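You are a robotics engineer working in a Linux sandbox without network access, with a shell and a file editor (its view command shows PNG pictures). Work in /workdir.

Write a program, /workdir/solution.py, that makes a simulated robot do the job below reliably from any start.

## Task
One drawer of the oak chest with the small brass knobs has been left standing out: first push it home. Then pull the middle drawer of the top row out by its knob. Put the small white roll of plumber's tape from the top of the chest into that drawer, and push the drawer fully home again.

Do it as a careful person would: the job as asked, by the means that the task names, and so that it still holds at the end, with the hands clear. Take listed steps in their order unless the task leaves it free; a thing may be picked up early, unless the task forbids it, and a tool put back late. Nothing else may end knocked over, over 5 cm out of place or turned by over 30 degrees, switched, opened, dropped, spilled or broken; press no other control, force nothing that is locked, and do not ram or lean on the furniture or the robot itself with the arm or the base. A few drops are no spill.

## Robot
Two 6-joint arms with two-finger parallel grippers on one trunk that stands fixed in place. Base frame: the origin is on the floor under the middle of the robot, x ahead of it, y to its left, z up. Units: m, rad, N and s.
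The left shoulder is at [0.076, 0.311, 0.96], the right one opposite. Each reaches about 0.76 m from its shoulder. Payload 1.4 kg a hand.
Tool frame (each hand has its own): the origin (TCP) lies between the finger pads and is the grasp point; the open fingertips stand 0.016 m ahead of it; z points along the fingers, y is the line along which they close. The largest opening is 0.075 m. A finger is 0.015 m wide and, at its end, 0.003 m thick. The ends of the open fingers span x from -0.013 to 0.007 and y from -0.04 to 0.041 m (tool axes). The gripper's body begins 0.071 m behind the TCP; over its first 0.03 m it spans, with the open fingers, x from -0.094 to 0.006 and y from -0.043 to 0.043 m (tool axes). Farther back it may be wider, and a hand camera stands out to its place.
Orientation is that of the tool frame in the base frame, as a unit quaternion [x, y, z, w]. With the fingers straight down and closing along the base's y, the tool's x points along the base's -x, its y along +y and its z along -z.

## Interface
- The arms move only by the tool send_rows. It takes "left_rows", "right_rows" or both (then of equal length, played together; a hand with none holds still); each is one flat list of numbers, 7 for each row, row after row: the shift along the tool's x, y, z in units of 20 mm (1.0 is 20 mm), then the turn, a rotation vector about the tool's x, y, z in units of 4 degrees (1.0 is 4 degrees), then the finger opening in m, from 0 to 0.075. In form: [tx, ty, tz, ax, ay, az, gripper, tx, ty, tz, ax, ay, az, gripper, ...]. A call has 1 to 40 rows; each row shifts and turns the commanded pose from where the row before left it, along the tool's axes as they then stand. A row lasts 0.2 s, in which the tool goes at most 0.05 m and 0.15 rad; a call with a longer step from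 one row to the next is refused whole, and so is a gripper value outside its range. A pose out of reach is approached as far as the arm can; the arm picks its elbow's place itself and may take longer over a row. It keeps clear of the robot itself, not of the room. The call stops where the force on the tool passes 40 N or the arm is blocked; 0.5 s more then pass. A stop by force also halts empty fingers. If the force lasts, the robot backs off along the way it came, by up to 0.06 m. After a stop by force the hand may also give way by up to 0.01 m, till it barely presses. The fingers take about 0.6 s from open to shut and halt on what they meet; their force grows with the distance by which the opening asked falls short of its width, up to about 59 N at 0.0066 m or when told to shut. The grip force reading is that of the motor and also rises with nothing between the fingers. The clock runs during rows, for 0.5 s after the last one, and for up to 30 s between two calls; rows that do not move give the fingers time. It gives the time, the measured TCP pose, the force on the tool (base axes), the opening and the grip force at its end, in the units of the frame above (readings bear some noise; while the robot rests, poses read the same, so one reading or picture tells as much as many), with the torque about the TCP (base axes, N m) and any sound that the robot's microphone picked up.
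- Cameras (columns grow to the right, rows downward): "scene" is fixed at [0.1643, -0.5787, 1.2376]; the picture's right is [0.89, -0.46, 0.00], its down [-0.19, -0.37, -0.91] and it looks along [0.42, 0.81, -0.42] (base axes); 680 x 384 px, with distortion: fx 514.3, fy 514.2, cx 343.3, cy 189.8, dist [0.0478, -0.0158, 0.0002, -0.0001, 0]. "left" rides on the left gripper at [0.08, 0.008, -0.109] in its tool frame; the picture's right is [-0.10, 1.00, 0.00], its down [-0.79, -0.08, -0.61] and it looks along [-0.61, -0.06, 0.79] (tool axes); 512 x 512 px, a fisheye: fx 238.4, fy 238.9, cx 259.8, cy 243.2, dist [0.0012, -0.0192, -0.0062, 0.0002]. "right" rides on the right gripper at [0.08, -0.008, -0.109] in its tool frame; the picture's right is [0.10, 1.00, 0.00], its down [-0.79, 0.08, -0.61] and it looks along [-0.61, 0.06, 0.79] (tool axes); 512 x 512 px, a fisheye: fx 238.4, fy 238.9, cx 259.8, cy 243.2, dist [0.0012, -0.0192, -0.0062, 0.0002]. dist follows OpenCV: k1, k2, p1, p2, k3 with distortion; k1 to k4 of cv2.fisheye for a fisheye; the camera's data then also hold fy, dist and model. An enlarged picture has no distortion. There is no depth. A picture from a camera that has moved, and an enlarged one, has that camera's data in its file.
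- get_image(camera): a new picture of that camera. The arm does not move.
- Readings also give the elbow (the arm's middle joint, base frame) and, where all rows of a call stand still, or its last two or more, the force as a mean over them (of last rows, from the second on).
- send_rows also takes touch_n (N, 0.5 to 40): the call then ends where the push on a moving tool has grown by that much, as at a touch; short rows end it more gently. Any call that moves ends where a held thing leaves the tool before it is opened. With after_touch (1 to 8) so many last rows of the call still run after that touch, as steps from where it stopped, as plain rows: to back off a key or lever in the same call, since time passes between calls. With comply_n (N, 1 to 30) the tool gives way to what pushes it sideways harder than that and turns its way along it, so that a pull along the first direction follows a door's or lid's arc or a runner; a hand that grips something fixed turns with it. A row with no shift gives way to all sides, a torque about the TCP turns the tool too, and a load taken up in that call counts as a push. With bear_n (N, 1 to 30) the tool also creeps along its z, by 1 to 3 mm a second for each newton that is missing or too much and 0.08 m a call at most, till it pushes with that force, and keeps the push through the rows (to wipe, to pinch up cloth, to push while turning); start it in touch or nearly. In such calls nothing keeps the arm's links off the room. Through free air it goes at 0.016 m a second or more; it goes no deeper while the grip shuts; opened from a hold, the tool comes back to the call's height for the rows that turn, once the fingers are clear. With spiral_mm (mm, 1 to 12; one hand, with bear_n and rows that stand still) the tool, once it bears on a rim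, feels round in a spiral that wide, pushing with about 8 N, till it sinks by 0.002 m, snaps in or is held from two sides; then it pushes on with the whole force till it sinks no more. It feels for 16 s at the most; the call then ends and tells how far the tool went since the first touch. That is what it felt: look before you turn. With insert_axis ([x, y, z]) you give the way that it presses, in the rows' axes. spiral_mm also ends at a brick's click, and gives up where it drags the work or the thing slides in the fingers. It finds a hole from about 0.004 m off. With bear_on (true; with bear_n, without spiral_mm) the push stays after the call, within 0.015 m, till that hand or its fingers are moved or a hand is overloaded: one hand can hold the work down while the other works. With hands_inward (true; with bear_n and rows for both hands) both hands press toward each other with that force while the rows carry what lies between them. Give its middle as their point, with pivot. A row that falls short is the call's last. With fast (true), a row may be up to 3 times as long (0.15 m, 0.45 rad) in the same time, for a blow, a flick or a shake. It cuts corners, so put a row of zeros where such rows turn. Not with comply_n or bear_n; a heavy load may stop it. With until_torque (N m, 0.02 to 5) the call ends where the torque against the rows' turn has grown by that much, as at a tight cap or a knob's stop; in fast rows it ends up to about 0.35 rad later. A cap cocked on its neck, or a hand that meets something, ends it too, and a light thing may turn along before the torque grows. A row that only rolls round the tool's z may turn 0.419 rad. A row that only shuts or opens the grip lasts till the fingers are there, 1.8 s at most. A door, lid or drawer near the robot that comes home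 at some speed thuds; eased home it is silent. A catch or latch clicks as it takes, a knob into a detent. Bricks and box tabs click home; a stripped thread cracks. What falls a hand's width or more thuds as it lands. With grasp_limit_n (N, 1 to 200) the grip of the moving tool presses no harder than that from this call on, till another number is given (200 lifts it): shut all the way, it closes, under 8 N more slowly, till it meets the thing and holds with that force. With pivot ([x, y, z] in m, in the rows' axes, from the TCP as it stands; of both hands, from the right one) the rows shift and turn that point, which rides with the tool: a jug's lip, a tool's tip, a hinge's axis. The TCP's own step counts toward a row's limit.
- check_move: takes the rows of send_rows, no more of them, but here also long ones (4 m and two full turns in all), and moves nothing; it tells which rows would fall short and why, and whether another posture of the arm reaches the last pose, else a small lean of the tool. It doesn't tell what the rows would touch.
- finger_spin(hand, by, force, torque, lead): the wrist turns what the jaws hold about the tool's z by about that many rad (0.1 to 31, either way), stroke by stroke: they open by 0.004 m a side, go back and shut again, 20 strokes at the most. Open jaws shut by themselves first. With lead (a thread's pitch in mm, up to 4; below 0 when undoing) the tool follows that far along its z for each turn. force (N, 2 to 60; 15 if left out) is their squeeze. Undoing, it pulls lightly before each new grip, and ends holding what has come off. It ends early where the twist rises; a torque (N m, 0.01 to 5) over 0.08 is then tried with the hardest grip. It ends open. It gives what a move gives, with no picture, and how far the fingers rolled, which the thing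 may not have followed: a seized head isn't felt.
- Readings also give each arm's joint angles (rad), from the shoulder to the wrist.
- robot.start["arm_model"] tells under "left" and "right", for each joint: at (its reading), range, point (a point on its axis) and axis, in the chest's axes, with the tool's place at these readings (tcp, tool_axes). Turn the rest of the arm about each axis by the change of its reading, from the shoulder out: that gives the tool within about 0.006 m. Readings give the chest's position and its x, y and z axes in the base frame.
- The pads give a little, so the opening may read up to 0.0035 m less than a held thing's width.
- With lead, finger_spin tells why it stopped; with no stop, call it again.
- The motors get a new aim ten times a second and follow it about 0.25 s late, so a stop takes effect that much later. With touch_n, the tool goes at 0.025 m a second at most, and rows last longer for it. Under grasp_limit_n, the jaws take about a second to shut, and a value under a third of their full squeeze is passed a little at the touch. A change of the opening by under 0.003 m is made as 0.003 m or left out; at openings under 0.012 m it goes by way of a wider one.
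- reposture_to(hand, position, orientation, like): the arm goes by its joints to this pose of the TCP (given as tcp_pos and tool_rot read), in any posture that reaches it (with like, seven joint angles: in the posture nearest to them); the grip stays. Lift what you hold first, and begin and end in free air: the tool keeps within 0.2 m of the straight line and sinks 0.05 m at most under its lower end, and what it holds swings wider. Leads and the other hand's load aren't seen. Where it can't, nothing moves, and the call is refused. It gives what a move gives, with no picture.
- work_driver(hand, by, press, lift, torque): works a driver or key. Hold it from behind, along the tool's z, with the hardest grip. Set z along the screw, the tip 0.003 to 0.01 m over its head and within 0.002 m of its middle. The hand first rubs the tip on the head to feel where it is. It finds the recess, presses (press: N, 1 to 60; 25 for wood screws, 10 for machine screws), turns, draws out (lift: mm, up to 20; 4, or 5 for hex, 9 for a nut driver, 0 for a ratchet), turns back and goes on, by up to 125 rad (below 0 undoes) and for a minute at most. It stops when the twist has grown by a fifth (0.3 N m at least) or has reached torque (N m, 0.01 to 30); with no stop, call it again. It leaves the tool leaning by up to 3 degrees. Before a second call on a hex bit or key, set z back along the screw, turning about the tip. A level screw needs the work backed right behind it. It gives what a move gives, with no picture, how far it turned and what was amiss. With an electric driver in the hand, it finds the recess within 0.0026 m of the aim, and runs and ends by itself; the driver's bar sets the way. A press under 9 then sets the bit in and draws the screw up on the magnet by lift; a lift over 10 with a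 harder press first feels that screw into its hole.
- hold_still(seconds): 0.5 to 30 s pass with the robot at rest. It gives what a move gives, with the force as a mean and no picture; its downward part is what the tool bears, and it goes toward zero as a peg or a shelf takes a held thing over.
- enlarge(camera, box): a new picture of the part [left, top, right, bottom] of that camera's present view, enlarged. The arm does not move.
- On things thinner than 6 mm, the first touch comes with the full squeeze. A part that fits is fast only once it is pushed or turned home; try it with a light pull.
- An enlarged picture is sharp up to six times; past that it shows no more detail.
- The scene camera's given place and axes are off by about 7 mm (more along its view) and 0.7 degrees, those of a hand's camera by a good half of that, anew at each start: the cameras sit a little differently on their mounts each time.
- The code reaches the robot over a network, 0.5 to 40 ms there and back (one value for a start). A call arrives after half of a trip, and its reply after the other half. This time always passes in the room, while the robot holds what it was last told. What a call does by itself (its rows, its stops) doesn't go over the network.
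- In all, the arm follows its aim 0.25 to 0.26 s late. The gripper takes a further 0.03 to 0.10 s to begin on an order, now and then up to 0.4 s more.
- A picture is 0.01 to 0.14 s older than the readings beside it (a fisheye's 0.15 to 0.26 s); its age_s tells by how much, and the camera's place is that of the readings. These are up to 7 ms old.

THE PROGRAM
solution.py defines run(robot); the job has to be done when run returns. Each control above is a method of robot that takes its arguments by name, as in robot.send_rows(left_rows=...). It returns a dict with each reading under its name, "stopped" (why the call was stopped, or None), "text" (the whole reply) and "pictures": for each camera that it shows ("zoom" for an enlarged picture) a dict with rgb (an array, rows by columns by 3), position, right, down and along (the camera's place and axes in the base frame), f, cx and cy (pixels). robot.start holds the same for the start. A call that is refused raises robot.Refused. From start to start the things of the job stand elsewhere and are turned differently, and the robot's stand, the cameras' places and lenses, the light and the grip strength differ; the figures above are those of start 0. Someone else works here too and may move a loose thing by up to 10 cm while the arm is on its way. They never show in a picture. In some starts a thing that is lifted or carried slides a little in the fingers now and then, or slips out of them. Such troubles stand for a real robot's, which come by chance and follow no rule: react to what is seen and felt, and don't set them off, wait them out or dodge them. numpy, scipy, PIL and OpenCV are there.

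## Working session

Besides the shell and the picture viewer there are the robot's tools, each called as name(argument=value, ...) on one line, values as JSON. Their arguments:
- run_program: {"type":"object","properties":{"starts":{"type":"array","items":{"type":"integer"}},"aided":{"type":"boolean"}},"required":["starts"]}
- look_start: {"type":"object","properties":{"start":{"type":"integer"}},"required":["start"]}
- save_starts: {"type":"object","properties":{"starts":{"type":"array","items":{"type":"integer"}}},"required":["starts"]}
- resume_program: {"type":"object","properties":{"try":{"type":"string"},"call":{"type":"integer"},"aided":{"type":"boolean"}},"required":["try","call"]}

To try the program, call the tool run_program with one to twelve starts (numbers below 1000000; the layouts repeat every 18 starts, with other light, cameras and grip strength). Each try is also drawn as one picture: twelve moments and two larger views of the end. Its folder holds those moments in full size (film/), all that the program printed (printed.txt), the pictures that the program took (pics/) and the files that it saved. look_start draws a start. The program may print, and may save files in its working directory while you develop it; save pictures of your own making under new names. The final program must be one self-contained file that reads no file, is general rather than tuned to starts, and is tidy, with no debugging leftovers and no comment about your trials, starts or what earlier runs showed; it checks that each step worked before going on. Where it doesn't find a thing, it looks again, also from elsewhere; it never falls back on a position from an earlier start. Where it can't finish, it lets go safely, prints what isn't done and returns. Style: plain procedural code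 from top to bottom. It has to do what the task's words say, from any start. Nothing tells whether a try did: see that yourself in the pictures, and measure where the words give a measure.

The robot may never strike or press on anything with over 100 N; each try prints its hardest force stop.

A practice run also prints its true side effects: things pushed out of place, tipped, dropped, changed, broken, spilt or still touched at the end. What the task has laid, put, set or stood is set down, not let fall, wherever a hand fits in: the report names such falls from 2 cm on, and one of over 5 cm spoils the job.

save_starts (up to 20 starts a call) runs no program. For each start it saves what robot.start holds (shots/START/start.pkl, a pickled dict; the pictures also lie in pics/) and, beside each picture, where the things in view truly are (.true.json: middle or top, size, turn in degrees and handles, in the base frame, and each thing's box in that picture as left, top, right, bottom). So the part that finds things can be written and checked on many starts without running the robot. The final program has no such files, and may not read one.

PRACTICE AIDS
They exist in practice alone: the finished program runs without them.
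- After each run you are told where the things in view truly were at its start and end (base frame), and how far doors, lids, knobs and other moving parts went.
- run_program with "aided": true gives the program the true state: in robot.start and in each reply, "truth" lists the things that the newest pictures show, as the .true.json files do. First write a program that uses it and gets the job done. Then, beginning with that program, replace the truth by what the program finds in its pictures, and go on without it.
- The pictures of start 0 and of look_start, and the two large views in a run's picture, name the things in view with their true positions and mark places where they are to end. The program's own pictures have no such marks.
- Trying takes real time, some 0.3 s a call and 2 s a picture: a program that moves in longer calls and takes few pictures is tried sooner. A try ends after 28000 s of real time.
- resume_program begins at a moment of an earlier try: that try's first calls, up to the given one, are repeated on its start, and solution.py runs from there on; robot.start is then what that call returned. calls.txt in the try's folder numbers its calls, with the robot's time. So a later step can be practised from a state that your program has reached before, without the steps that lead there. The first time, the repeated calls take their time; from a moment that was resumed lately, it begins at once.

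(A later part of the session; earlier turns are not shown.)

```bash
cd /workdir && cat src/c_chest.py src/e_plan.py dev/build.sh
```

```text
# ---------------------------------------------------------------- seeing the chest

def prepare(picture):
    """Adds the colour maps that the searches use."""
    red, green, blue = np.moveaxis(cv2.GaussianBlur(picture["rgb"].astype(np.float32), (0, 0), 0.7), 2, 0)
    wood = (red - blue > 0.3 * red + 3) & (red > 0.98 * green) & (green > blue)
    return dict(picture, red=red, green=green, blue=blue, wood=wood.astype(np.float32), white=blue - 0.7 * red)


def white_spots(picture):
    """Middles of the pale patches that have wood all round them."""
    wood, blue = picture["wood"], picture["blue"]
    nearby = cv2.GaussianBlur(wood, (0, 0), 8)
    wood_blue = cv2.GaussianBlur(blue * wood, (0, 0), 8) / (nearby + 1e-4)
    pale = ((blue > 1.5 * wood_blue + 12) & (nearby > 0.005)).astype(np.uint8)
    pale = cv2.morphologyEx(pale, cv2.MORPH_CLOSE, np.ones((3, 3), np.uint8))
    count, numbers, boxes, _ = cv2.connectedComponentsWithStats(pale)
    spots = []
    for number in range(1, count):
        left, top, width, height, area = boxes[number]
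        if not 12 <= area <= 12000:
            continue
        window = np.s_[max(top - 4, 0):top + height + 4, max(left - 4, 0):left + width + 4]
        patch = (numbers[window] == number).astype(np.uint8)
        cv2.fillConvexPoly(patch, cv2.convexHull(cv2.findNonZero(patch)), 1)
        rim = cv2.dilate(patch, np.ones((7, 7), np.uint8)) > cv2.dilate(patch, np.ones((3, 3), np.uint8))
        if rim.any() and wood[window][rim].mean() > 0.8:
            rows, columns = np.nonzero(patch)
            spots.append([columns.mean() + window[1].start, rows.mean() + window[0].start, len(rows)])
    spots.sort(key=lambda spot: -spot[2])
    return np.array(spots[:40]).reshape(-1, 3)[:, :2]


def label_middles(out):
    return DRAWER_AT + LABEL_Z * Z - np.outer(out, X)


def label_outline():
    """Points on a label's edge, from its middle, and the inward direction at each."""
    half_y, half_z = LABEL_HALF
    points = [[0, along * half_y, side * half_z] for side in (1, -1) for along in (-0.8, -0.4, 0.4, 0.8)]
    points += [[0, side * half_y, along * half_z] for side in (1, -1) for along in (-0.5, 0, 0.5)]
    return np.array(points), np.array([-Z] * 4 + [Z] * 4 + [-Y] * 3 + [Y] * 3)


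def find_edges(picture, camera, points, inward, along, reach):
    """Looks across each edge point for the step from wood to white: its pixel, normal and strength."""
    pixels = project(picture, camera, points)
    tangent = unit(project(picture, camera, points + 1e-4 * along) - pixels)
    normals = tangent[..., ::-1] * [1, -1]
    normals *= np.sign(np.sum(normals * (project(picture, camera, points + 1e-4 * inward) - pixels), -1))[..., None]
    steps = np.arange(-reach - 1.5, reach + 1.6, 0.5)
    profile = sample(picture["white"], pixels[..., None, :] + steps[:, None] * normals[..., None, :])
    rise = profile[..., 4:] - profile[..., :-4]
    best = rise[..., 1:-1].argmax(-1)[..., None] + 1
    before, peak, after = (np.take_along_axis(rise, best + k, -1)[..., 0] for k in (-1, 0, 1))
    offset = steps[2:-2][best[..., 0]] + 0.25 * np.clip((after - before) / (2 * peak - before - after + 1e-6), -1, 1)
    edges = pixels + offset[..., None] * normals
    good = in_view(picture, edges) & (peak >= before) & (peak >= after)
    good &= sample(picture["wood"], edges - 2.5 * normals) > 0.5
    good &= sample(picture["blue"], edges + 1.5 * normals) > sample(picture["blue"], edges - 2 * normals) + 10
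    return edges, normals, np.where(good, peak, 0.0)


def label_edges(picture, camera, out, reach):
    outline, inward = label_outline()
    points = label_middles(out)[:, None] + outline
    edges, normals, strength = find_edges(picture, camera, points, inward, np.cross(inward, X), reach)
    return edges, normals, strength > 8, np.sum((edges - project(picture, camera, points)) * normals, -1)


def label_support(picture, camera, out):
    """For each drawer, the share of its label's outline that the picture shows in the expected place."""
    _, _, found, offset = label_edges(picture, camera, out, 2.5)
    return np.mean(found & (np.abs(offset) < 1.3), axis=1)


def camera_prior(camera, expected, spread):
    change = np.r_[camera[:3, 3] - expected[:3, 3], turn_vector(camera[:3, :3] @ expected[:3, :3].T)]
    return change / spread


def match_spots(directions, camera, out, gate):
    """Pairs labels with spots that lie within the gate (rad) of them; also scores the pairing."""
    apart = np.linalg.norm(unit(local(camera, label_middles(out)))[:, None] - directions, axis=2)
    nearest = apart.argmin(1)
    labels = np.flatnonzero((apart.min(1) < gate) & (apart.argmin(0)[nearest] == np.arange(len(DRAWERS))))
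    return labels, nearest[labels], np.sum(1 - 0.5 * apart.min(1)[labels] / gate)


def fit_spots(directions, camera, out, expected, spread):
    for gate in (0.04, 0.03, 0.02):
        labels, spots, _ = match_spots(directions, camera, out, gate)
        middles = label_middles(out)[labels]
        camera = nudged(camera, robust_fit(
            lambda v: (unit(local(nudged(camera, v), middles)) - directions[spots]).ravel(),
            lambda v: camera_prior(nudged(camera, v), expected, spread), 6, 0.005, rounds=3))
    return camera


def fit_labels(picture, camera, out, expected, spread, loose=None):
    """Refines the camera's pose on the labels' edges, and how far the loose drawer stands out."""
    outline, _ = label_outline()
    sliding = np.arange(len(DRAWERS)) == loose
    for reach in (4, 2.5, 2.5):
        edges, normals, found, _ = label_edges(picture, camera, out, reach)
        found &= found.mean(1, keepdims=True) > 0.4

        def misfit(v):
            points = label_middles(out + v[6] * sliding)[:, None] + outline
            return np.sum((project(picture, nudged(camera, v), points[found]) - edges[found]) * normals[found], -1) + v[7]

        values = robust_fit(misfit, lambda v: np.r_[camera_prior(nudged(camera, v), expected, spread),
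                                                    v[6] / 0.01, v[7] / 0.3], 8, 0.5)
        camera, out = nudged(camera, values), out + values[6] * sliding
    return camera, out


def guess_cameras(directions, read):
    """Camera poses in the chest's frame, from three spots taken as neighbouring labels."""
    level = directions @ read[:3, :3].T
    usable = np.flatnonzero(directions[:, 2] > 0.3)
    flat = directions[:, :2] / directions[:, 2:]
    for a in usable:
        apart = np.linalg.norm(level - level[a], axis=1)
        sideways = level @ unit(np.cross(Z, level[a]))
        order = [i for i in usable[np.argsort(apart[usable])] if i != a]
        below = [i for i in order if level[i, 2] < level[a, 2] and abs(sideways[i]) < 0.35 * apart[i]][:2]
        beside = [i for i in order if abs(sideways[i]) > 0.08][:7]
        for b, c in itertools.product(below, beside):
            corners = np.array([0 * Z, -ROW_PITCH * Z, np.sign(sideways[c]) * COLUMN_PITCH * Y])
            _, turns, shifts = cv2.solveP3P(corners, flat[[a, b, c]], np.eye(3), None, cv2.SOLVEPNP_AP3P)
            for vector, shift in zip(turns, shifts):
                if not np.isfinite(vector).all() or not np.isfinite(shift).all():
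                    continue
                camera = np.linalg.inv(pose(turn(vector), shift.ravel()))
                row = np.round((camera[2, 3] + LABEL_Z - read[2, 3]) / ROW_PITCH)
                if 0 <= row <= 4 and camera[0, 3] < 0 and camera[2, :3] @ read[2, :3] > np.cos(0.2):
                    for column in (-1, 0, 1):
                        yield shifted(camera, [0, column * COLUMN_PITCH, LABEL_Z - row * ROW_PITCH])


def find_chest(picture):
    """The camera's pose in the chest's frame and its score, from a picture that shows all three columns."""
    read, shut = camera_pose(picture), np.zeros(len(DRAWERS))
    directions = rays(picture, white_spots(picture))
    guesses = sorted(guess_cameras(directions, read), key=lambda c: -match_spots(directions, c, shut, 0.03)[2])
    best, tried = (None, 0.0), []
    for camera in guesses[:60]:
        if len(tried) == 10 or any(np.linalg.norm(camera[:3, 3] - place) < 0.03 for place in tried):
            continue
        tried.append(camera[:3, 3])
        yaw = turn_vector(camera[:3, :3] @ read[:3, :3].T)[2]
        expected = pose(turn(yaw * Z) @ read[:3, :3], [camera[0, 3], camera[1, 3], read[2, 3]])
        spread = np.array([1, 1, 0.008, 0.05, 0.05, 1])
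        camera = fit_spots(directions, camera, shut, expected, spread)
        camera, _ = fit_labels(picture, camera, shut, expected, spread)
        support = label_support(picture, camera, shut)
        clear = (support > 0.55).reshape(6, 3)
        upright = abs(camera[2, 3] - read[2, 3]) < 0.035 and camera[2, :3] @ read[2, :3] > np.cos(0.17)
        score = support[support > 0.55].sum()
        if upright and clear.any(0).all() and clear.sum() >= 7 and score > best[1]:
            best = camera, score
    return best


# ---------------------------------------------------------------- the arm's model

def grid(*ranges):
    return [values.ravel() for values in np.meshgrid(*ranges, indexing="ij")]


def attitudes(heading, tilt, roll=0.0, lean=0.0):
    """Tool axes (degrees): fingers down, rolled, tilted forward, leant sideways, turned to a heading."""
    angles = np.column_stack(np.broadcast_arrays(heading, lean, -np.asarray(tilt), -np.asarray(roll)))
    return Rotation.from_euler("ZXY", angles[:, :3], degrees=True).as_matrix() \
        @ Rotation.from_euler("z", angles[:, 3:], degrees=True).as_matrix() @ np.diag([-1.0, 1.0, -1.0])


def poses(axes, places, tool_point=(0, 0, 0)):
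    """Tool poses with these axes that bring a point of the tool to these places."""
    result = np.tile(np.eye(4), (len(axes), 1, 1))
    result[:, :3, :3], result[:, :3, 3] = axes, places - axes @ np.asarray(tool_point, float)
    return result


def line(start, end, step=0.01, turn_step=0.05):
    """Evenly spaced poses from one pose to another, without the first."""
    shift, vector = end[:3, 3] - start[:3, 3], turn_vector(start[:3, :3].T @ end[:3, :3])
    count = max(1, int(np.ceil(max(np.linalg.norm(shift) / step, np.linalg.norm(vector) / turn_step) - 1e-6)))
    parts = np.arange(1, count + 1)[:, None] / count
    return poses(start[:3, :3] @ Rotation.from_rotvec(parts * vector).as_matrix(), start[:3, 3] + parts * shift)


def chain(*balls):
    """Balls (x, y, z, radius) strung closely enough to stand for a bar through the given ones."""
    result = [np.array(balls[:1], float)]
    for a, b in zip(np.array(balls[:-1]), np.array(balls[1:])):
        count = int(np.ceil(np.linalg.norm((b - a)[:3]) / max(0.013, min(a[3], b[3]))))
        result.append(np.linspace(a, b, count + 1)[1:])
    return np.vstack(result)


def hand_balls(hand, opening):
    side = 0.008 if hand == "left" else -0.008
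    balls = [chain([-0.044, 0, -0.1, 0.03], [-0.044, 0, -0.18, 0.03]),
             chain([-0.01, 0, -0.123, 0.005], [0.068, side, -0.121, 0.005]), [[0.085, side, -0.118, 0.016]]]
    for sign in (1, -1):
        edge = [(-0.086, -0.062, 0.009), (-0.05, -0.04, 0.006), (-0.025, -0.008, 0.003), (-0.006, 0.014, 0.002),
                (0.005, 0.014, 0.002), (0.002, -0.015, 0.005), (-0.003, -0.052, 0.011), (-0.003, -0.065, 0.011)]
        balls.append(chain(*[[x, sign * (opening / 2 + radius), z, radius] for x, z, radius in edge]))
        balls.append(np.linspace([-0.003, sign * 0.034, -0.079, 0.011], [-0.085, sign * 0.034, -0.079, 0.011], 5))
    return np.vstack(balls + [[[-0.003, 0, -0.077, 0.011], [-0.085, 0, -0.08, 0.012]]])


def circle(count):
    angles = np.linspace(0, 2 * np.pi, count, endpoint=False)
    return np.column_stack([np.cos(angles), np.sin(angles), 0 * angles])


def tape_balls(tape):
    if tape is None:
        return np.empty((0, 4))
    return np.column_stack([carry(tape, HOLE_RADIUS * circle(8)), [0.008] * 8])


def arm_posture(hand, tools):
    """For tool poses in the base frame: the joints' least distance from their ends (rad), and the arm's balls."""
    axes, base = tools[:, :3, :3], ARM_BASE[hand]
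    wrist = tools[:, :3, 3] + axes @ WRIST_IN_TOOL
    outward = unit((wrist - base) * [1, 1, 0])
    across = np.cross(Z, outward)
    swing = np.sum(axes[:, :, 2] * across, 1)
    link = unit(axes[:, :, 2] - swing[:, None] * across)
    hinge = np.cross(across, link)
    roll = np.arccos(np.clip(np.sum(hinge * axes[:, :, 0], 1), -1, 1))
    shoulder, joint = base + SHOULDER_OFFSET * outward, wrist - WRIST_LINK * link
    ahead, above = np.sum((joint - shoulder) * outward, 1), joint[:, 2] - base[2]
    cosine = (ahead ** 2 + above ** 2 - UPPER_ARM ** 2 - FOREARM ** 2) / (2 * UPPER_ARM * FOREARM)
    bend = np.arccos(np.clip(cosine, -1, 1))
    lift = np.arctan2(ahead, above) - np.arctan2(FOREARM * np.sin(bend), UPPER_ARM + FOREARM * np.cos(bend))
    pitch = np.pi - np.arctan2(np.sum(link * outward, 1), -link[:, 2]) - lift - bend - FOREARM_BEND
    slack = np.min([np.where(cosine < 1, 0.5 * (bend - 0.2), 0.9 - cosine), 2.8 - bend, 2.05 - lift, 1.2 + lift,
                    1.535 - np.abs(pitch), 1.25 - np.abs(np.arcsin(np.clip(swing, -1, 1))), 2.055 - roll,
                    1.7 - np.abs(np.arctan2(outward[:, 1], outward[:, 0])),
                    5 * (np.sum((wrist - base) * outward, 1) - 0.1)], axis=0)
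    elbow = shoulder + UPPER_ARM * (np.sin(lift)[:, None] * outward + np.cos(lift)[:, None] * Z)
    middles = np.concatenate([np.linspace(shoulder, elbow, 7)[2:-1], np.linspace(elbow, joint, 7),
                              [wrist - 0.035 * link, wrist - 0.06 * hinge]])
    return slack, middles.transpose(1, 0, 2)


def box_gaps(points, boxes):
    gaps = np.full(points.shape[:-1], np.inf)
    for low, high in boxes:
        x, y, z = (np.maximum(low[k] - points[..., k], points[..., k] - high[k]) for k in range(3))
        outside = np.sqrt(np.maximum(x, 0) ** 2 + np.maximum(y, 0) ** 2 + np.maximum(z, 0) ** 2)
        gaps = np.minimum(gaps, outside + np.minimum(np.maximum(np.maximum(x, y), z), 0))
    return gaps


def obstacles(job):
    boxes = [FURNITURE, [[[-0.03, -0.33, 0.0], [0.014, 0.33, 0.6]]] if not job["out"][6:].any() else np.empty((0, 2, 3))]
    for drawer, out in enumerate(job["out"]):
        place = DRAWER_AT[drawer] - out * X
        if drawer < 6 or job["out"][6:].any():
            boxes.append(DRAWER_FRONT + place)
        if out > 0.01:
            boxes.append(DRAWER_BODY + place)
    return np.concatenate(boxes)


def clearance(job, hand, tools, opening, touching=False):
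    """For tool poses in the chest's frame: the least gap to anything (m) and the joints' slack (rad).

    With touching, the fingers' ends may come right up to things."""
    chest = job["chest"]
    slack, arm = arm_posture(hand, chest @ tools @ np.linalg.inv(job[hand]["error"]))
    gaps = np.full(len(tools), -1.0)
    valid = slack > -0.1
    balls = np.vstack([hand_balls(hand, opening), tape_balls(job[hand]["load"])])
    radii = np.r_[balls[:, 3] - touching * 0.02 * np.clip((balls[:, 2] + 0.035) / 0.05, 0, 1), [0.036] * arm.shape[1]]
    middles = balls[:, :3] @ tools[valid, :3, :3].transpose(0, 2, 1) + tools[valid, None, :3, 3]
    middles = np.concatenate([middles, local(chest, arm[valid])], axis=1)
    near = np.minimum(box_gaps(middles, obstacles(job)), box_gaps(carry(chest, middles), STAND))
    gaps[valid] = (near - radii).min(1, initial=1.0)
    return gaps, slack
cd /workdir; cat src/[a-z]_*.py > dev/sol.py
```

```bash
cd /workdir && cat dev/lib0.py dev/kin0.py dev/t1.py dev/t3.py solution.py; nproc; free -g
```

```text
import numpy as np, cv2, pickle, json
from scipy.spatial.transform import Rotation as Rot
def axes(p): return np.column_stack([p['right'],p['down'],p['along']])
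def proj_cam(p,X):
    X=np.atleast_2d(X); fy=p.get('fy',p['f']); m=p.get('model')
    if m=='fisheye':
        r=np.hypot(X[:,0],X[:,1])+1e-12; th=np.arctan2(r,X[:,2]); k=p['dist']; t2=th*th
        s=th*(1+t2*(k[0]+t2*(k[1]+t2*(k[2]+t2*k[3]))))/r
        x,y=X[:,0]*s,X[:,1]*s
    else:
        x,y=X[:,0]/X[:,2],X[:,1]/X[:,2]
        if m=='radial':
            k=p['dist']; r2=x*x+y*y; s=1+r2*(k[0]+r2*(k[1]+r2*k[4]))
            x,y=x*s+2*k[2]*x*y+k[3]*(r2+2*x*x),y*s+k[2]*(r2+2*y*y)+2*k[3]*x*y
    return np.column_stack([p['cx']+p['f']*x,p['cy']+fy*y])
def proj(p,X): return proj_cam(p,(np.atleast_2d(X)-p['position'])@axes(p))
def rays_cam(p,uv):
    uv=np.atleast_2d(uv).astype(float); x=(uv[:,0]-p['cx'])/p['f']; y=(uv[:,1]-p['cy'])/p.get('fy',p['f']); m=p.get('model')
    if m=='fisheye':
        rd=np.hypot(x,y)+1e-12; th=rd.copy(); k=p['dist']
        for _ in range(12):
            t2=th*th; th=rd/(1+t2*(k[0]+t2*(k[1]+t2*(k[2]+t2*k[3]))))
        return np.column_stack([x/rd*np.sin(th),y/rd*np.sin(th),np.cos(th)])
    if m=='radial':
        K=np.array([[p['f'],0,p['cx']],[0,p['fy'],p['cy']],[0,0,1]])
        u=cv2.undistortPoints(uv[:,None],K,np.array(p['dist']))[:,0]; x,y=u.T
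    d=np.column_stack([x,y,np.ones_like(x)]); return d/np.linalg.norm(d,axis=1)[:,None]
def rays(p,uv): return rays_cam(p,uv)@axes(p).T
def hit(p,uv,ax,val):
    d=rays(p,uv); return p['position']+d*((val-p['position'][ax])/d[:,ax])[:,None]
def load(s):
    d=pickle.load(open(f'/workdir/shots/{s}/start.pkl','rb')); t={}
    for c in ['scene','right','left']:
        for o in json.load(open(f'/workdir/shots/{s}/pics/000_{c}.true.json'))['things']: t[o['name']]=o
    return d,t
def loadpic(path):
    p=json.load(open(path[:-4]+'.json'))
    for k in ('position','right','down','along','dist'):
        if k in p: p[k]=np.array(p[k],float)
    p['rgb']=cv2.imread(path)[:,:,::-1].copy(); return p
import numpy as np, pickle
from scipy.spatial.transform import Rotation as Rot
JOINTS=[0,1,3,4,5,6]
def rotm(v):
    import cv2
    return cv2.Rodrigues(np.asarray(v,float))[0]
def rotv(m): return Rot.from_matrix(m).as_rotvec()
def pose(R,p):
    T=np.eye(4);T[:3,:3]=R;T[:3,3]=p;return T
def arm_model(start,hand):
    m=start['arm_model'][hand]; o=np.array(start['chest position']); A=np.array(start['chest axes']).T
    ax=np.array(m['axis'])[JOINTS]@A.T
    return dict(at=np.array(m['at'])[JOINTS],range=np.array(m['range'])[JOINTS],point=np.array(m['point'])[JOINTS]@A.T+o,axis=ax/np.linalg.norm(ax,axis=1)[:,None],
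      tool=pose(A@Rot.from_matrix(np.array(m['tool_axes']).T).as_matrix(),A@np.array(m['tcp'])+o))
def fk(m,q):
    R=np.eye(3);t=np.zeros(3);P=[];A=[]
    for p,a,d in zip(m['point'],m['axis'],q-m['at']):
        P.append(R@p+t);A.append(R@a)
        r=rotm(a*d); t=t+R@(p-r@p); R=R@r
    return pose(R,t)@m['tool'],np.array(P),np.array(A)
def ik(m,T,q=None):
    if q is None:
        d=T[:3,3]-m['point'][0]; s=m['axis'][0,2]
        q=np.array([s*np.arctan2(d[1],d[0]),0.6,1.4,0.5,1.57,0.])
    for _ in range(60):
        F,P,A=fk(m,q)
        e=np.r_[T[:3,3]-F[:3,3],0.3*rotv(T[:3,:3]@F[:3,:3].T)]
        if np.linalg.norm(e)<2e-4: break
        J=np.vstack([np.cross(A,F[:3,3]-P).T,0.3*A.T])
        dq=np.linalg.solve(J.T@J+1e-4*np.eye(6),J.T@e)
        q=np.clip(q+dq*min(1,0.4/np.abs(dq).max()),m['range'][:,0],m['range'][:,1])
    return q,np.linalg.norm(e)
DOWN=np.diag([-1.,1,-1])
def att(head,tilt,roll=0):
    h,t,r=np.radians([head,tilt,roll])
    return rotm([0,0,h])@rotm([0,-t,0])@DOWN@rotm([0,0,r])
def tool(r,h): return pose(Rot.from_quat(r[h+'_tool_rot']).as_matrix(),r[h+'_tcp_pos'])
def rows(A,B,grip,step=0.03,turn=0.1):
    dp=B[:3,3]-A[:3,3]; dr=rotv(A[:3,:3].T@B[:3,:3])
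    n=int(max(1,np.ceil(max(np.linalg.norm(dp)/step,np.linalg.norm(dr)/turn))))
    out=[]
    for i in range(n):
        R=A[:3,:3]@rotm(dr*i/n)
        out+=[*(R.T@dp/n/0.02),*(np.degrees(dr)/n/4),grip]
    return [float(x) for x in out]
from sol import *
from lib0 import load
import pickle,time,sys
np.set_printoptions(precision=1,suppress=True,linewidth=200)
def chest_true(t):
    o=t['couplings drawer']; ax=-np.array(o['axis']); R=turn(np.arctan2(ax[1],ax[0])*Z)
    return pose(R,np.array(o['handles'][0])-R@KNOB)
if __name__=='__main__':
  for s in range(36):
    d,t=load(s); C=chest_true(t); line=f'{s:2d}'
    for c in ('left','right','scene'):
        p=prepare(d['pictures'][c]); t0=time.time(); cam,sc=find_chest(p)
        if cam is None: line+=f' | {c} none'+' '*38; continue
        W=C@cam; rd=camera_pose(p)
        line+=f' | {c} {sc:4.1f} '+' '.join('%5.0f'%x for x in 1000*(W[:3,3]-rd[:3,3]))+' '+' '.join('%5.1f'%x for x in np.degrees(turn_vector(W[:3,:3]@rd[:3,:3].T)))
    print(line,'%.1f'%(time.time()-t0))
from sol import *
import pickle,sys
L=pickle.load(open('../runs/004_start2/log.pkl','rb')); cams=pickle.load(open('cams.pkl','rb'))
def box(lo,hi):
    P=np.array(list(itertools.product(*zip(lo,hi))))
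    return [np.linspace(a,b,30) for a,b in itertools.combinations(P,2) if (a!=b).sum()==1]
a=np.linspace(0,2*np.pi,40)
def lines(out,tape=None):
    l=box([0.012,-0.335,0.842],[0.30,0.335,0.86])
    for i in range(18):
        o=DRAWER_AT[i]-out[i]*X
        l+=box(o+[0,-0.1045,0.722],o+[0.014,0.1045,0.828])
        for x,r in ((-0.030,0.010),(-0.028,0.012),(-0.018,0.012),(0,0.005)):
            l.append(o+np.c_[x+0*a,r*np.cos(a),0.768+r*np.sin(a)])
    if tape is not None:
        for z,r in ((0,0.026),(0.013,0.026),(0.013,0.019)): l.append(np.c_[r*np.cos(a),r*np.sin(a),z+0*a]+tape)
    return l
def draw(p,cam,ls,k=2):
    im=cv2.resize(p['rgb'][:,:,::-1],None,fx=k,fy=k,interpolation=cv2.INTER_CUBIC)
    for l in ls:
        u=project(p,cam,l); ok=in_view(p,u,-50)&(local(cam,l)[:,2]>0.01)
        if ok.sum()>1: cv2.polylines(im,[(((u[ok]+0.5)*k-0.5)*16).astype(np.int32)],False,(255,255,0),1,cv2.LINE_AA,4)
    return im
if __name__=='__main__':
    out=np.zeros(18); out[0]=0.12; ls=lines(out,[0.722-0.605,0.019,0.86])
    A=draw(L[4][2],cams[4][1],ls)[::-1,::-1][150:850,:1000]; B=draw(L[8][2],cams[8][1],ls)[::-1,::-1][324:,:1000]
    Cc=draw(L[6][2],cams[6][1],ls)[::-1,::-1][100:700,:1000]; D=draw(L[10][2],cams[10][1],ls)[::-1,::-1][100:700,:1000]
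    cv2.imwrite('a.png',np.vstack([np.hstack([A,B]),np.hstack([Cc,D])]))
import itertools

import cv2
import numpy as np
from scipy.ndimage import map_coordinates
from scipy.spatial.transform import Rotation

# The chest's frame: the origin is on the floor under the face of the middle column of drawers,
# x runs into the chest, y to the left as seen from the front, z up.
COLUMN_PITCH, ROW_PITCH = 0.217, 0.11
DRAWERS = [(row, column) for row in range(6) for column in (1, 0, -1)]
MIDDLE = DRAWERS.index((0, 0))
DRAWER_AT = np.array([[0.0, column * COLUMN_PITCH, -row * ROW_PITCH] for row, column in DRAWERS])
LABEL_Z, LABEL_HALF = 0.806, (0.0425, 0.011)
KNOB = np.array([-0.024, 0.0, 0.768])
TRAVEL = 0.2
TOP_Z = 0.86
X, Y, Z = np.eye(3)


# ---------------------------------------------------------------- geometry and cameras

def turn(vector):
    return cv2.Rodrigues(np.asarray(vector, float))[0]


def turn_vector(matrix):
    return Rotation.from_matrix(matrix).as_rotvec()


def pose(axes, position):
    result = np.eye(4)
    result[:3, :3], result[:3, 3] = axes, position
    return result


def shifted(frame, shift):
    return pose(frame[:3, :3], frame[:3, 3] + shift)


def carry(frame, points):
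    """Points given in a frame, seen from the frame's parent."""
    return np.asarray(points) @ frame[:3, :3].T + frame[:3, 3]


def local(frame, points):
    return (np.asarray(points) - frame[:3, 3]) @ frame[:3, :3]


def unit(vectors):
    return vectors / (np.linalg.norm(vectors, axis=-1, keepdims=True) + 1e-12)


def camera_pose(picture):
    axes = np.column_stack([picture["right"], picture["down"], picture["along"]])
    return pose(Rotation.from_matrix(axes).as_matrix(), picture["position"])


def lens_factor(picture, square):
    """Radial distortion, as a function of the squared angle (fisheye) or squared radius."""
    model, k = picture.get("model"), picture.get("dist")
    if model == "fisheye":
        return 1 + square * (k[0] + square * (k[1] + square * (k[2] + square * k[3])))
    if k is not None:
        square = np.minimum(square, 1.5)
        return 1 + square * (k[0] + square * (k[1] + square * k[4]))
    return np.ones_like(square)


def project(picture, camera, points):
    seen = local(camera, points)
    radius = np.hypot(seen[..., 0], seen[..., 1]) + 1e-12
    angle = np.minimum(np.arctan2(radius, seen[..., 2]), 1.5)
    spread = angle if picture.get("model") == "fisheye" else np.tan(angle)
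    scale = spread * lens_factor(picture, spread ** 2) / radius
    focal = np.array([picture["f"], picture.get("fy", picture["f"])])
    return seen[..., :2] * scale[..., None] * focal + [picture["cx"], picture["cy"]]


def rays(picture, pixels):
    """Unit directions of pixels, in the camera's axes."""
    focal = np.array([picture["f"], picture.get("fy", picture["f"])])
    flat = (np.asarray(pixels, float) - [picture["cx"], picture["cy"]]) / focal
    spread = radius = np.linalg.norm(flat, axis=-1, keepdims=True)
    for _ in range(10):
        spread = radius / lens_factor(picture, np.minimum(spread ** 2, 2.2))
    angle = spread if picture.get("model") == "fisheye" else np.arctan(spread)
    return np.concatenate([unit(flat) * np.sin(angle), np.cos(angle)], axis=-1)


def sample(image, pixels):
    return map_coordinates(image, [pixels[..., 1], pixels[..., 0]], order=1, cval=0.0)


def in_view(picture, pixels, margin=3):
    height, width = picture["rgb"].shape[:2]
    inside = np.all((pixels > margin) & (pixels < [width - 1 - margin, height - 1 - margin]), axis=-1)
    if picture.get("model") == "fisheye":
        inside &= np.linalg.norm(pixels - [picture["cx"], picture["cy"]], axis=-1) < width / 2 - 2 - margin
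    return inside


def robust_fit(misfit, prior, count, scale, rounds=4):
    """Gauss-Newton from zero; misfits much over the scale count little, the prior's always count."""
    values = np.zeros(count)
    for _ in range(rounds):
        errors = misfit(values)
        weights = 1 / (scale * np.sqrt(1 + (errors / scale) ** 2))
        here = np.r_[errors * weights, prior(values)]
        slopes = np.column_stack([(np.r_[misfit(values + step) * weights, prior(values + step)] - here) / 1e-5
                                  for step in 1e-5 * np.eye(count)])
        values = values - np.linalg.lstsq(slopes, here, rcond=None)[0]
    return values


def nudged(frame, values):
    return pose(turn(values[3:6]) @ frame[:3, :3], frame[:3, 3] + values[:3])


# ---------------------------------------------------------------- seeing the chest

def prepare(picture):
    """Adds the colour maps that the searches use."""
    red, green, blue = np.moveaxis(cv2.GaussianBlur(picture["rgb"].astype(np.float32), (0, 0), 0.7), 2, 0)
    wood = (red - blue > 0.3 * red + 3) & (red > 0.98 * green) & (green > blue)
    return dict(picture, red=red, green=green, blue=blue, wood=wood.astype(np.float32), white=blue - 0.7 * red)


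def white_spots(picture):
    """Middles of the pale patches that have wood all round them."""
    wood, blue = picture["wood"], picture["blue"]
    nearby = cv2.GaussianBlur(wood, (0, 0), 8)
    wood_blue = cv2.GaussianBlur(blue * wood, (0, 0), 8) / (nearby + 1e-4)
    pale = ((blue > 1.5 * wood_blue + 12) & (nearby > 0.005)).astype(np.uint8)
    pale = cv2.morphologyEx(pale, cv2.MORPH_CLOSE, np.ones((3, 3), np.uint8))
    count, numbers, boxes, _ = cv2.connectedComponentsWithStats(pale)
    spots = []
    for number in range(1, count):
        left, top, width, height, area = boxes[number]
        if not 12 <= area <= 12000:
            continue
        window = np.s_[max(top - 4, 0):top + height + 4, max(left - 4, 0):left + width + 4]
        patch = (numbers[window] == number).astype(np.uint8)
        cv2.fillConvexPoly(patch, cv2.convexHull(cv2.findNonZero(patch)), 1)
        rim = cv2.dilate(patch, np.ones((7, 7), np.uint8)) > cv2.dilate(patch, np.ones((3, 3), np.uint8))
        if rim.any() and wood[window][rim].mean() > 0.8:
            rows, columns = np.nonzero(patch)
            spots.append([columns.mean() + window[1].start, rows.mean() + window[0].start, len(rows)])
    spots.sort(key=lambda spot: -spot[2])
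    return np.array(spots[:40]).reshape(-1, 3)[:, :2]


def label_middles(out):
    return DRAWER_AT + LABEL_Z * Z - np.outer(out, X)


def label_outline():
    """Points on a label's edge, from its middle, and the inward direction at each."""
    half_y, half_z = LABEL_HALF
    points = [[0, along * half_y, side * half_z] for side in (1, -1) for along in (-0.8, -0.4, 0.4, 0.8)]
    points += [[0, side * half_y, along * half_z] for side in (1, -1) for along in (-0.5, 0, 0.5)]
    return np.array(points), np.array([-Z] * 4 + [Z] * 4 + [-Y] * 3 + [Y] * 3)


def find_edges(picture, camera, points, inward, along, reach):
    """Looks across each edge point for the step from wood to white: its pixel, normal and strength."""
    pixels = project(picture, camera, points)
    tangent = unit(project(picture, camera, points + 1e-4 * along) - pixels)
    normals = tangent[..., ::-1] * [1, -1]
    normals *= np.sign(np.sum(normals * (project(picture, camera, points + 1e-4 * inward) - pixels), -1))[..., None]
    steps = np.arange(-reach - 1.5, reach + 1.6, 0.5)
    profile = sample(picture["white"], pixels[..., None, :] + steps[:, None] * normals[..., None, :])
    rise = profile[..., 4:] - profile[..., :-4]
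    best = rise[..., 1:-1].argmax(-1)[..., None] + 1
    before, peak, after = (np.take_along_axis(rise, best + k, -1)[..., 0] for k in (-1, 0, 1))
    offset = steps[2:-2][best[..., 0]] + 0.25 * np.clip((after - before) / (2 * peak - before - after + 1e-6), -1, 1)
    edges = pixels + offset[..., None] * normals
    good = in_view(picture, edges) & (peak >= before) & (peak >= after)
    good &= sample(picture["wood"], edges - 2.5 * normals) > 0.5
    good &= sample(picture["blue"], edges + 1.5 * normals) > sample(picture["blue"], edges - 2 * normals) + 10
    return edges, normals, np.where(good, peak, 0.0)


def label_edges(picture, camera, out, reach):
    outline, inward = label_outline()
    points = label_middles(out)[:, None] + outline
    edges, normals, strength = find_edges(picture, camera, points, inward, np.cross(inward, X), reach)
    return edges, normals, strength > 8, np.sum((edges - project(picture, camera, points)) * normals, -1)


def label_support(picture, camera, out):
    """For each drawer, the share of its label's outline that the picture shows in the expected place."""
    _, _, found, offset = label_edges(picture, camera, out, 2.5)
    return np.mean(found & (np.abs(offset) < 1.3), axis=1)


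def camera_prior(camera, expected, spread):
    change = np.r_[camera[:3, 3] - expected[:3, 3], turn_vector(camera[:3, :3] @ expected[:3, :3].T)]
    return change / spread


def match_spots(directions, camera, out, gate):
    """Pairs labels with spots that lie within the gate (rad) of them; also scores the pairing."""
    apart = np.linalg.norm(unit(local(camera, label_middles(out)))[:, None] - directions, axis=2)
    nearest = apart.argmin(1)
    labels = np.flatnonzero((apart.min(1) < gate) & (apart.argmin(0)[nearest] == np.arange(len(DRAWERS))))
    return labels, nearest[labels], np.sum(1 - 0.5 * apart.min(1)[labels] / gate)


def fit_spots(directions, camera, out, expected, spread):
    for gate in (0.04, 0.03, 0.02):
        labels, spots, _ = match_spots(directions, camera, out, gate)
        middles = label_middles(out)[labels]
        camera = nudged(camera, robust_fit(
            lambda v: (unit(local(nudged(camera, v), middles)) - directions[spots]).ravel(),
            lambda v: camera_prior(nudged(camera, v), expected, spread), 6, 0.005, rounds=3))
    return camera


def fit_labels(picture, camera, out, expected, spread, loose=None):
    """Refines the camera's pose on the labels' edges, and how far the loose drawer stands out."""
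    outline, _ = label_outline()
    sliding = np.arange(len(DRAWERS)) == loose
    for reach in (4, 2.5, 2.5):
        edges, normals, found, _ = label_edges(picture, camera, out, reach)
        found &= found.mean(1, keepdims=True) > 0.4

        def misfit(v):
            points = label_middles(out + v[6] * sliding)[:, None] + outline
            return np.sum((project(picture, nudged(camera, v), points[found]) - edges[found]) * normals[found], -1) + v[7]

        values = robust_fit(misfit, lambda v: np.r_[camera_prior(nudged(camera, v), expected, spread),
                                                    v[6] / 0.01, v[7] / 0.3], 8, 0.5)
        camera, out = nudged(camera, values), out + values[6] * sliding
    return camera, out


def guess_cameras(directions, read):
    """Camera poses in the chest's frame, from three spots taken as neighbouring labels."""
    level = directions @ read[:3, :3].T
    usable = np.flatnonzero(directions[:, 2] > 0.3)
    flat = directions[:, :2] / directions[:, 2:]
    for a in usable:
        apart = np.linalg.norm(level - level[a], axis=1)
        sideways = level @ unit(np.cross(Z, level[a]))
        order = [i for i in usable[np.argsort(apart[usable])] if i != a]
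        below = [i for i in order if level[i, 2] < level[a, 2] and abs(sideways[i]) < 0.35 * apart[i]][:2]
        beside = [i for i in order if abs(sideways[i]) > 0.08][:7]
        for b, c in itertools.product(below, beside):
            corners = np.array([0 * Z, -ROW_PITCH * Z, np.sign(sideways[c]) * COLUMN_PITCH * Y])
            _, turns, shifts = cv2.solveP3P(corners, flat[[a, b, c]], np.eye(3), None, cv2.SOLVEPNP_AP3P)
            for vector, shift in zip(turns, shifts):
                if not np.isfinite(vector).all() or not np.isfinite(shift).all():
                    continue
                camera = np.linalg.inv(pose(turn(vector), shift.ravel()))
                row = np.round((camera[2, 3] + LABEL_Z - read[2, 3]) / ROW_PITCH)
                if 0 <= row <= 4 and camera[0, 3] < 0 and camera[2, :3] @ read[2, :3] > np.cos(0.2):
                    for column in (-1, 0, 1):
                        yield shifted(camera, [0, column * COLUMN_PITCH, LABEL_Z - row * ROW_PITCH])


def find_chest(picture):
    """The camera's pose in the chest's frame and its score, from a picture that shows all three columns."""
    read, shut = camera_pose(picture), np.zeros(len(DRAWERS))
    directions = rays(picture, white_spots(picture))
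    guesses = sorted(guess_cameras(directions, read), key=lambda c: -match_spots(directions, c, shut, 0.03)[2])
    best, tried = (None, 0.0), []
    for camera in guesses[:60]:
        if len(tried) == 10 or any(np.linalg.norm(camera[:3, 3] - place) < 0.03 for place in tried):
            continue
        tried.append(camera[:3, 3])
        yaw = turn_vector(camera[:3, :3] @ read[:3, :3].T)[2]
        expected = pose(turn(yaw * Z) @ read[:3, :3], [camera[0, 3], camera[1, 3], read[2, 3]])
        spread = np.array([1, 1, 0.008, 0.05, 0.05, 1])
        camera = fit_spots(directions, camera, shut, expected, spread)
        camera, _ = fit_labels(picture, camera, shut, expected, spread)
        support = label_support(picture, camera, shut)
        clear = (support > 0.55).reshape(6, 3)
        upright = abs(camera[2, 3] - read[2, 3]) < 0.035 and camera[2, :3] @ read[2, :3] > np.cos(0.17)
        score = support[support > 0.55].sum()
        if upright and clear.any(0).all() and clear.sum() >= 7 and score > best[1]:
            best = camera, score
    return best
import numpy as np, pickle
from scipy.spatial.transform import Rotation as Rot
JOINTS=[0,1,3,4,5,6]
def rotm(v):
    import cv2
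    return cv2.Rodrigues(np.asarray(v,float))[0]
def rotv(m): return Rot.from_matrix(m).as_rotvec()
def pose_(R,p):
    T=np.eye(4);T[:3,:3]=R;T[:3,3]=p;return T
def arm_model(start,hand):
    m=start['arm_model'][hand]; o=np.array(start['chest position']); A=np.array(start['chest axes']).T
    ax=np.array(m['axis'])[JOINTS]@A.T
    return dict(at=np.array(m['at'])[JOINTS],range=np.array(m['range'])[JOINTS],point=np.array(m['point'])[JOINTS]@A.T+o,axis=ax/np.linalg.norm(ax,axis=1)[:,None],
      tool=pose(A@Rot.from_matrix(np.array(m['tool_axes']).T).as_matrix(),A@np.array(m['tcp'])+o))
def fk(m,q):
    R=np.eye(3);t=np.zeros(3);P=[];A=[]
    for p,a,d in zip(m['point'],m['axis'],q-m['at']):
        P.append(R@p+t);A.append(R@a)
        r=rotm(a*d); t=t+R@(p-r@p); R=R@r
    return pose(R,t)@m['tool'],np.array(P),np.array(A)
def ik(m,T,q=None):
    if q is None:
        d=T[:3,3]-m['point'][0]; s=m['axis'][0,2]
        q=np.array([s*np.arctan2(d[1],d[0]),0.6,1.4,0.5,1.57,0.])
    for _ in range(60):
        F,P,A=fk(m,q)
        e=np.r_[T[:3,3]-F[:3,3],0.3*rotv(T[:3,:3]@F[:3,:3].T)]
        if np.linalg.norm(e)<2e-4: break
        J=np.vstack([np.cross(A,F[:3,3]-P).T,0.3*A.T])
        dq=np.linalg.solve(J.T@J+1e-4*np.eye(6),J.T@e)
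        q=np.clip(q+dq*min(1,0.4/np.abs(dq).max()),m['range'][:,0],m['range'][:,1])
    return q,np.linalg.norm(e)
DOWN=np.diag([-1.,1,-1])
def att(head,tilt,roll=0):
    h,t,r=np.radians([head,tilt,roll])
    return rotm([0,0,h])@rotm([0,-t,0])@DOWN@rotm([0,0,r])
def tool(r,h): return pose(Rot.from_quat(r[h+'_tool_rot']).as_matrix(),r[h+'_tcp_pos'])
def rows(A,B,grip,step=0.03,turn=0.1):
    dp=B[:3,3]-A[:3,3]; dr=rotv(A[:3,:3].T@B[:3,:3])
    n=int(max(1,np.ceil(max(np.linalg.norm(dp)/step,np.linalg.norm(dr)/turn))))
    out=[]
    for i in range(n):
        R=A[:3,:3]@rotm(dr*i/n)
        out+=[*(R.T@dp/n/0.02),*(np.degrees(dr)/n/4),grip]
    return [float(x) for x in out]
np.set_printoptions(precision=4,suppress=True,linewidth=200)
def run(robot):
    r=robot.start; h='right'; cmd=tool(r,h); log=[]; sc=r['pictures']['scene']
    def chk(T):
        mid=pose(T[:3,:3],[0.42,T[1,3],T[2,3]])
        return robot.check_move(right_rows=rows(cmd,mid,0.03,0.1,0.4)+rows(mid,T,0.03,0.01))['text'],len(rows(cmd,mid,0.03,0.1,0.4))//7
    for t in (35,45,60):
        for s in (0,30):
            print(t,s,[str(x)[:330] for x in chk(pose(turn(np.radians(s)*X)@att(0,t),[0.2,-0.1,0.768]))])
    def go(T,g):
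        nonlocal cmd,r
        r=robot.send_rows(right_rows=rows(cmd,T,g)+[0,0,0,0,0,0,g]*3); cmd=T
        u=project(sc,camera_pose(sc),carry(tool(r,h),[-0.0,0,-0.09]))
        z=robot.enlarge(camera='scene',box=[int(u[0]-120),max(0,int(u[1]-125)),int(u[0]+120),min(383,int(u[1]+125))])['pictures']['zoom']
        log.append((r,z))
    d=np.array([0.36,-0.3])-sc['position'][:2]; a=np.degrees(np.arctan2(d[1],d[0]))
    go(pose(att(a-90,0),[0.36,-0.3,0.90]),0.075)
    go(pose(att(a,0),[0.36,-0.3,0.90]),0.075)
    go(pose(att(a,0),[0.36,-0.3,0.90]),0.0)
    go(pose(att(a-180,0),[0.36,-0.3,0.90]),0.052)
    pickle.dump(log,open('log.pkl','wb'))
2
               total        used        free      shared  buff/cache   available
Mem:               3           0           3           0           0           3
Swap:              0           0           0
```

View /workdir/start0/pics/000_scene.png

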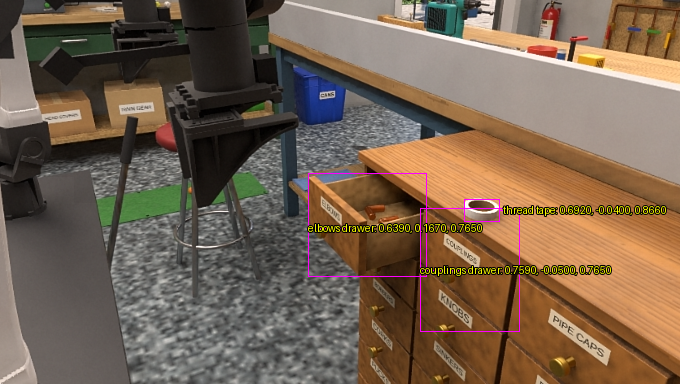

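View /workdir/start0/pics/000_left.png

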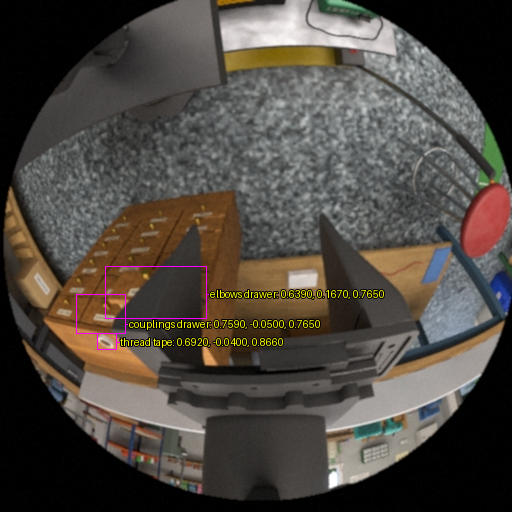

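```bash
cd /workdir && ls runs/004_start2 runs/004_start2/pics runs/005_start32/pics && cat dev/t6.py dev/t7.py && cat shots/1/pics/000_left.true.json | head -c 3000
```

```text
runs/004_start2:
calls.txt
film
film.png
log.pkl
pics
printed.txt
solution.py

runs/004_start2/pics:
000_left.json
000_left.png
000_right.json
000_right.png
000_scene.json
000_scene.png
005_right.json
005_right.png
006_zoom.json
006_zoom.png
010_right.json
010_right.png
011_zoom.json
011_zoom.png
016_right.json
016_right.png
017_zoom.json
017_zoom.png
021_right.json
021_right.png
022_zoom.json
022_zoom.png
048_right.json
048_right.png
049_zoom.json
049_zoom.png
052_right.json
052_right.png
053_zoom.json
053_zoom.png
057_right.json
057_right.png
058_zoom.json
058_zoom.png
061_right.json
061_right.png
062_zoom.json
062_zoom.png
066_right.json
066_right.png
067_zoom.json
067_zoom.png
070_right.json
070_right.png
071_zoom.json
071_zoom.png
075_right.json
075_right.png
076_zoom.json
076_zoom.png
079_right.json
079_right.png
080_zoom.json
080_zoom.png

runs/005_start32/pics:
000_left.json
000_left.png
000_right.json
000_right.png
000_scene.json
000_scene.png
002_right.json
002_right.png
004_right.json
004_right.png
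009_right.json
009_right.png
011_right.json
011_right.png
021_right.json
021_right.png
024_right.json
024_right.png
028_right.json
028_right.png
030_right.json
030_right.png
031_scene.json
031_scene.png
from sol import *
from lib0 import load
from t1 import chest_true
import kin0,time
np.set_printoptions(precision=3,suppress=True,linewidth=200)
d,t=load(0); m=kin0.arm_model(d,'right'); rng=np.random.default_rng(0)
for i in range(4):
    q=np.array([0.3,0.8,1.3,0.6,1.57,0])+rng.normal(0,0.5,6); T,P,A=kin0.fk(m,q); s,b=arm_posture('right',T[None]); print(q,s,b[0,4]-P[2],b[0,10]-P[3],unit(b[0,-1]-carry(T,WRIST_IN_TOOL))@A[4])
print(len(hand_balls('left',0.07)))
def mk(s):
    d,t=load(s); C=chest_true(t)
    return dict(chest=C,out=np.zeros(18),left=dict(error=np.eye(4)),right=dict(error=np.eye(4))),local(C,t['thread tape']['centre'])
if __name__=='__main__':
  for s in range(18):
    job,tape=mk(s); line_=f'{s:2d} x={job["chest"][0,3]:.3f} tape {tape[:2]} '
    for h in HANDS:
        sp,ti=grid(np.arange(-60,61,10.),np.arange(40,91,5.)); ax=attitudes(0,ti,0,sp)
        ok=np.ones(len(ax),bool); far=np.zeros(len(ax))-1
        for o in np.arange(0,0.191,0.01):
            job['out'][1]=o; g,sl=clearance(job,h,poses(ax,KNOB-(o+0.002)*X),OPEN,True); ok&=(g>0.008)&(sl>0.08); far[ok]=o
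        i=np.argmax(far-1e-5*np.abs(ti-70)-1e-5*np.abs(sp)); line_+=f'| {h} pull {far[i]:.2f} t{ti[i]:.0f} s{sp[i]:.0f}'
        job['out'][1]=0.15
        he,ti=grid(np.arange(-90,91,5.),np.arange(10,71,2.)); ax=attitudes(he,ti)
        g,sl=clearance(job,h,poses(ax,[*tape[:2],TOP_Z+0.001],[0.007,0,0.016]),OPEN,True)
        ok=(sl>0.03); i=np.argmin(np.where(ok,ti-g,999)); line_+=f' tape t{ti[i]:.0f} h{he[i]:.0f} gap {g[i]:.3f}' if ok.any() else ' tape none'
    print(line_)
from sol import *
from lib0 import load
from t1 import chest_true
import time
def mk(s):
    d,t=load(s); C=chest_true(t)
    return dict(chest=C,out=np.zeros(18),left=dict(error=np.eye(4),load=None),right=dict(error=np.eye(4),load=None)),local(C,t['thread tape']['centre'])
if __name__=='__main__':
 for s,h,out,tg in [(1,'left',0.12,22),(1,'left',0.13,22),(1,'left',0.15,22),(1,'right',0.12,25),(0,'right',0.185,50),(0,'right',0.185,44),(11,'left',0.185,50),(2,'right',0.185,58),(4,'right',0.185,44),(12,'left',0.185,50),(3,'right',0.185,32),(7,'left',0.185,44),(10,'right',0.17,40),(5,'left',0.185,30)]:
    job,tape=mk(s); job['out'][1]=out; t0=time.time()
    G=poses(attitudes([0],tg),[0,0,0.001],[0.007,0,0.016])[0]; ld=np.linalg.inv(G)@pose(np.eye(3),[0,0,TAPE_HEIGHT/2]); job[h]['load']=ld
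    he,ti,le,x,y,sl_=grid(np.r_[np.arange(-130,-25,10.),np.arange(30,131,10.)],np.arange(0,51,5.),np.arange(-20,21,10.),[0.1,0.115,0.13],np.arange(-0.05,0.051,0.025),[0,1])
    ax=attitudes(he,ti,0,le); up=ax@ld[:3,2]; tip=np.arccos(np.clip(up[:,2],-1,1))
    k=tip<np.radians(32); he,ti,le,x,y,ax,tip,sl_=[v[k] for v in (he,ti,le,x,y,ax,tip,sl_)]
    z=FLOOR_Z+TAPE_RADIUS*np.sin(tip)+TAPE_HEIGHT/2*np.cos(tip)
    P=poses(ax,np.c_[x-out,y,z],ld[:3,3]); gap=np.ones(len(P)); slack=np.ones(len(P))
    way=attitudes(he,0,0,le*sl_)[:,:,2]
    for dz in (0,0.03,0.06,0.09,0.13):
        k=(gap>0)&(slack>0.02); Q=P[k].copy(); Q[:,:3,3]-=dz*way[k]
        g,sl=clearance(job,h,Q,0.058); gap[k]=np.minimum(gap[k],g); slack[k]=np.minimum(slack[k],sl)
    o=f'{s} {h} out {out} grasp {tg}:'
    for lim in (6,16,31):
        i=np.argmax(np.where((slack>0.02)&(tip<np.radians(lim)),gap-1e-4*tip,-9)); o+=f' | gap {gap[i]:.3f} sl {slack[i]:.2f} h{he[i]:.0f} t{ti[i]:.0f} l{le[i]:.0f}/{sl_[i]} x{x[i]:.3f} y{y[i]:.3f}'
    print(o,'%.1fs'%(time.time()-t0))
{"time_s": 0.0, "things": [{"name": "elbows drawer", "centre": [0.439, 0.117, 0.765], "handles": [[0.311, 0.117, 0.768]], "moves": "slides", "axis": [-1.0, 0.0, 0.0], "now": 0.12, "shut_open": [0.0, 0.2], "box": [60, 188, 171, 283]}, {"name": "couplings drawer", "centre": [0.559, -0.1, 0.765], "handles": [[0.431, -0.1, 0.768]], "moves": "slides", "axis": [-1.0, 0.0, 0.0], "now": 0.0, "shut_open": [0.0, 0.2], "box": [42, 249, 91, 285]}, {"name": "thread tape", "centre": [0.558, 0.065, 0.866], "size": [0.052, 0.052, 0.013], "yaw": 154.0, "tilt": 0, "foot_top_z": [0.86, 0.873], "box": [103, 306, 124, 325]}, {"name": "copper elbow", "centre": [0.393, 0.072, 0.744], "size": [0.043, 0.043, 0.015], "yaw": -84.0, "tilt": 0, "foot_top_z": [0.736, 0.751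], "box": [107, 229, 116, 237]}, {"name": "copper elbow", "centre": [0.395, 0.125, 0.744], "size": [0.043, 0.043, 0.015], "yaw": -98.0, "tilt": 0, "foot_top_z": [0.736, 0.751], "box": [124, 226, 133, 236]}, {"name": "copper elbow", "centre": [0.388, 0.181, 0.744], "size": [0.043, 0.043, 0.015], "yaw": -83.0, "tilt": 0, "foot_top_z": [0.736, 0.751]}, {"name": "copper elbow", "centre": [0.467, 0.122, 0.744], "size": [0.043, 0.043, 0.015], "yaw": -95.0, "tilt": 0, "foot_top_z": [0.736, 0.751], "box": [124, 243, 144, 261]}, {"name": "copper elbow", "centre": [0.467, 0.181, 0.744], "size": [0.043, 0.043, 0.015], "yaw": -105.0, "tilt": 0, "foot_top_z": [0.736, 0.751]}]}
```

```bash
cd /workdir/dev && python -c "
import cv2,numpy as np
P='../runs/004_start2/pics/'
ims=[cv2.imread(P+n) for n in ['048_right.png','061_right.png','070_right.png','079_right.png']]
ims2=[cv2.resize(cv2.imread(P+n),(512,512),interpolation=cv2.INTER_AREA) for n in ['049_zoom.png','062_zoom.png','071_zoom.png','080_zoom.png']]
P='../runs/005_start32/pics/'
ims3=[cv2.imread(P+n) for n in ['004_right.png','011_right.png','024_right.png','030_right.png']]
cv2.imwrite('a.png',np.vstack([np.hstack(ims),np.hstack(ims2),np.hstack(ims3)]))
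print(cv2.imread('../runs/004_start2/pics/049_zoom.png').shape)
"; cat ../runs/004_start2/pics/049_zoom.json; cat ../runs/005_start32/calls.txt | cut -c1-200 | head -40
```

```text
(512, 512, 3)
{"position": [0.4062, -0.1748, 0.7588], "right": [-0.5457, 0.8346, -0.0753], "down": [-0.068, 0.0454, 0.9966], "along": [0.8352, 0.549, 0.032], "f": 312.4, "cx": 265.6, "cy": 288.6, "age_s": 0.22}1 2.6 s send_rows
2 2.6 s get_image
3 4.7 s send_rows
4 4.8 s get_image
5 5.9 s send_rows
6 6.9 s send_rows
7 7.8 s send_rows
8 7.8 s get_image
9 9.0 s send_rows
10 9.0 s get_image
11 10.2 s send_rows
12 11.3 s send_rows
13 12.4 s send_rows
14 13.6 s send_rows
15 15.5 s send_rows
16 17.4 s send_rows
17 18.7 s send_rows
18 18.7 s get_image
19 19.9 s send_rows
20 21.2 s send_rows
21 21.2 s get_image
22 22.2 s send_rows
23 24.4 s send_rows
24 24.4 s get_image
25 25.9 s send_rows
26 26.0 s get_image
27 26.0 s get_image
```

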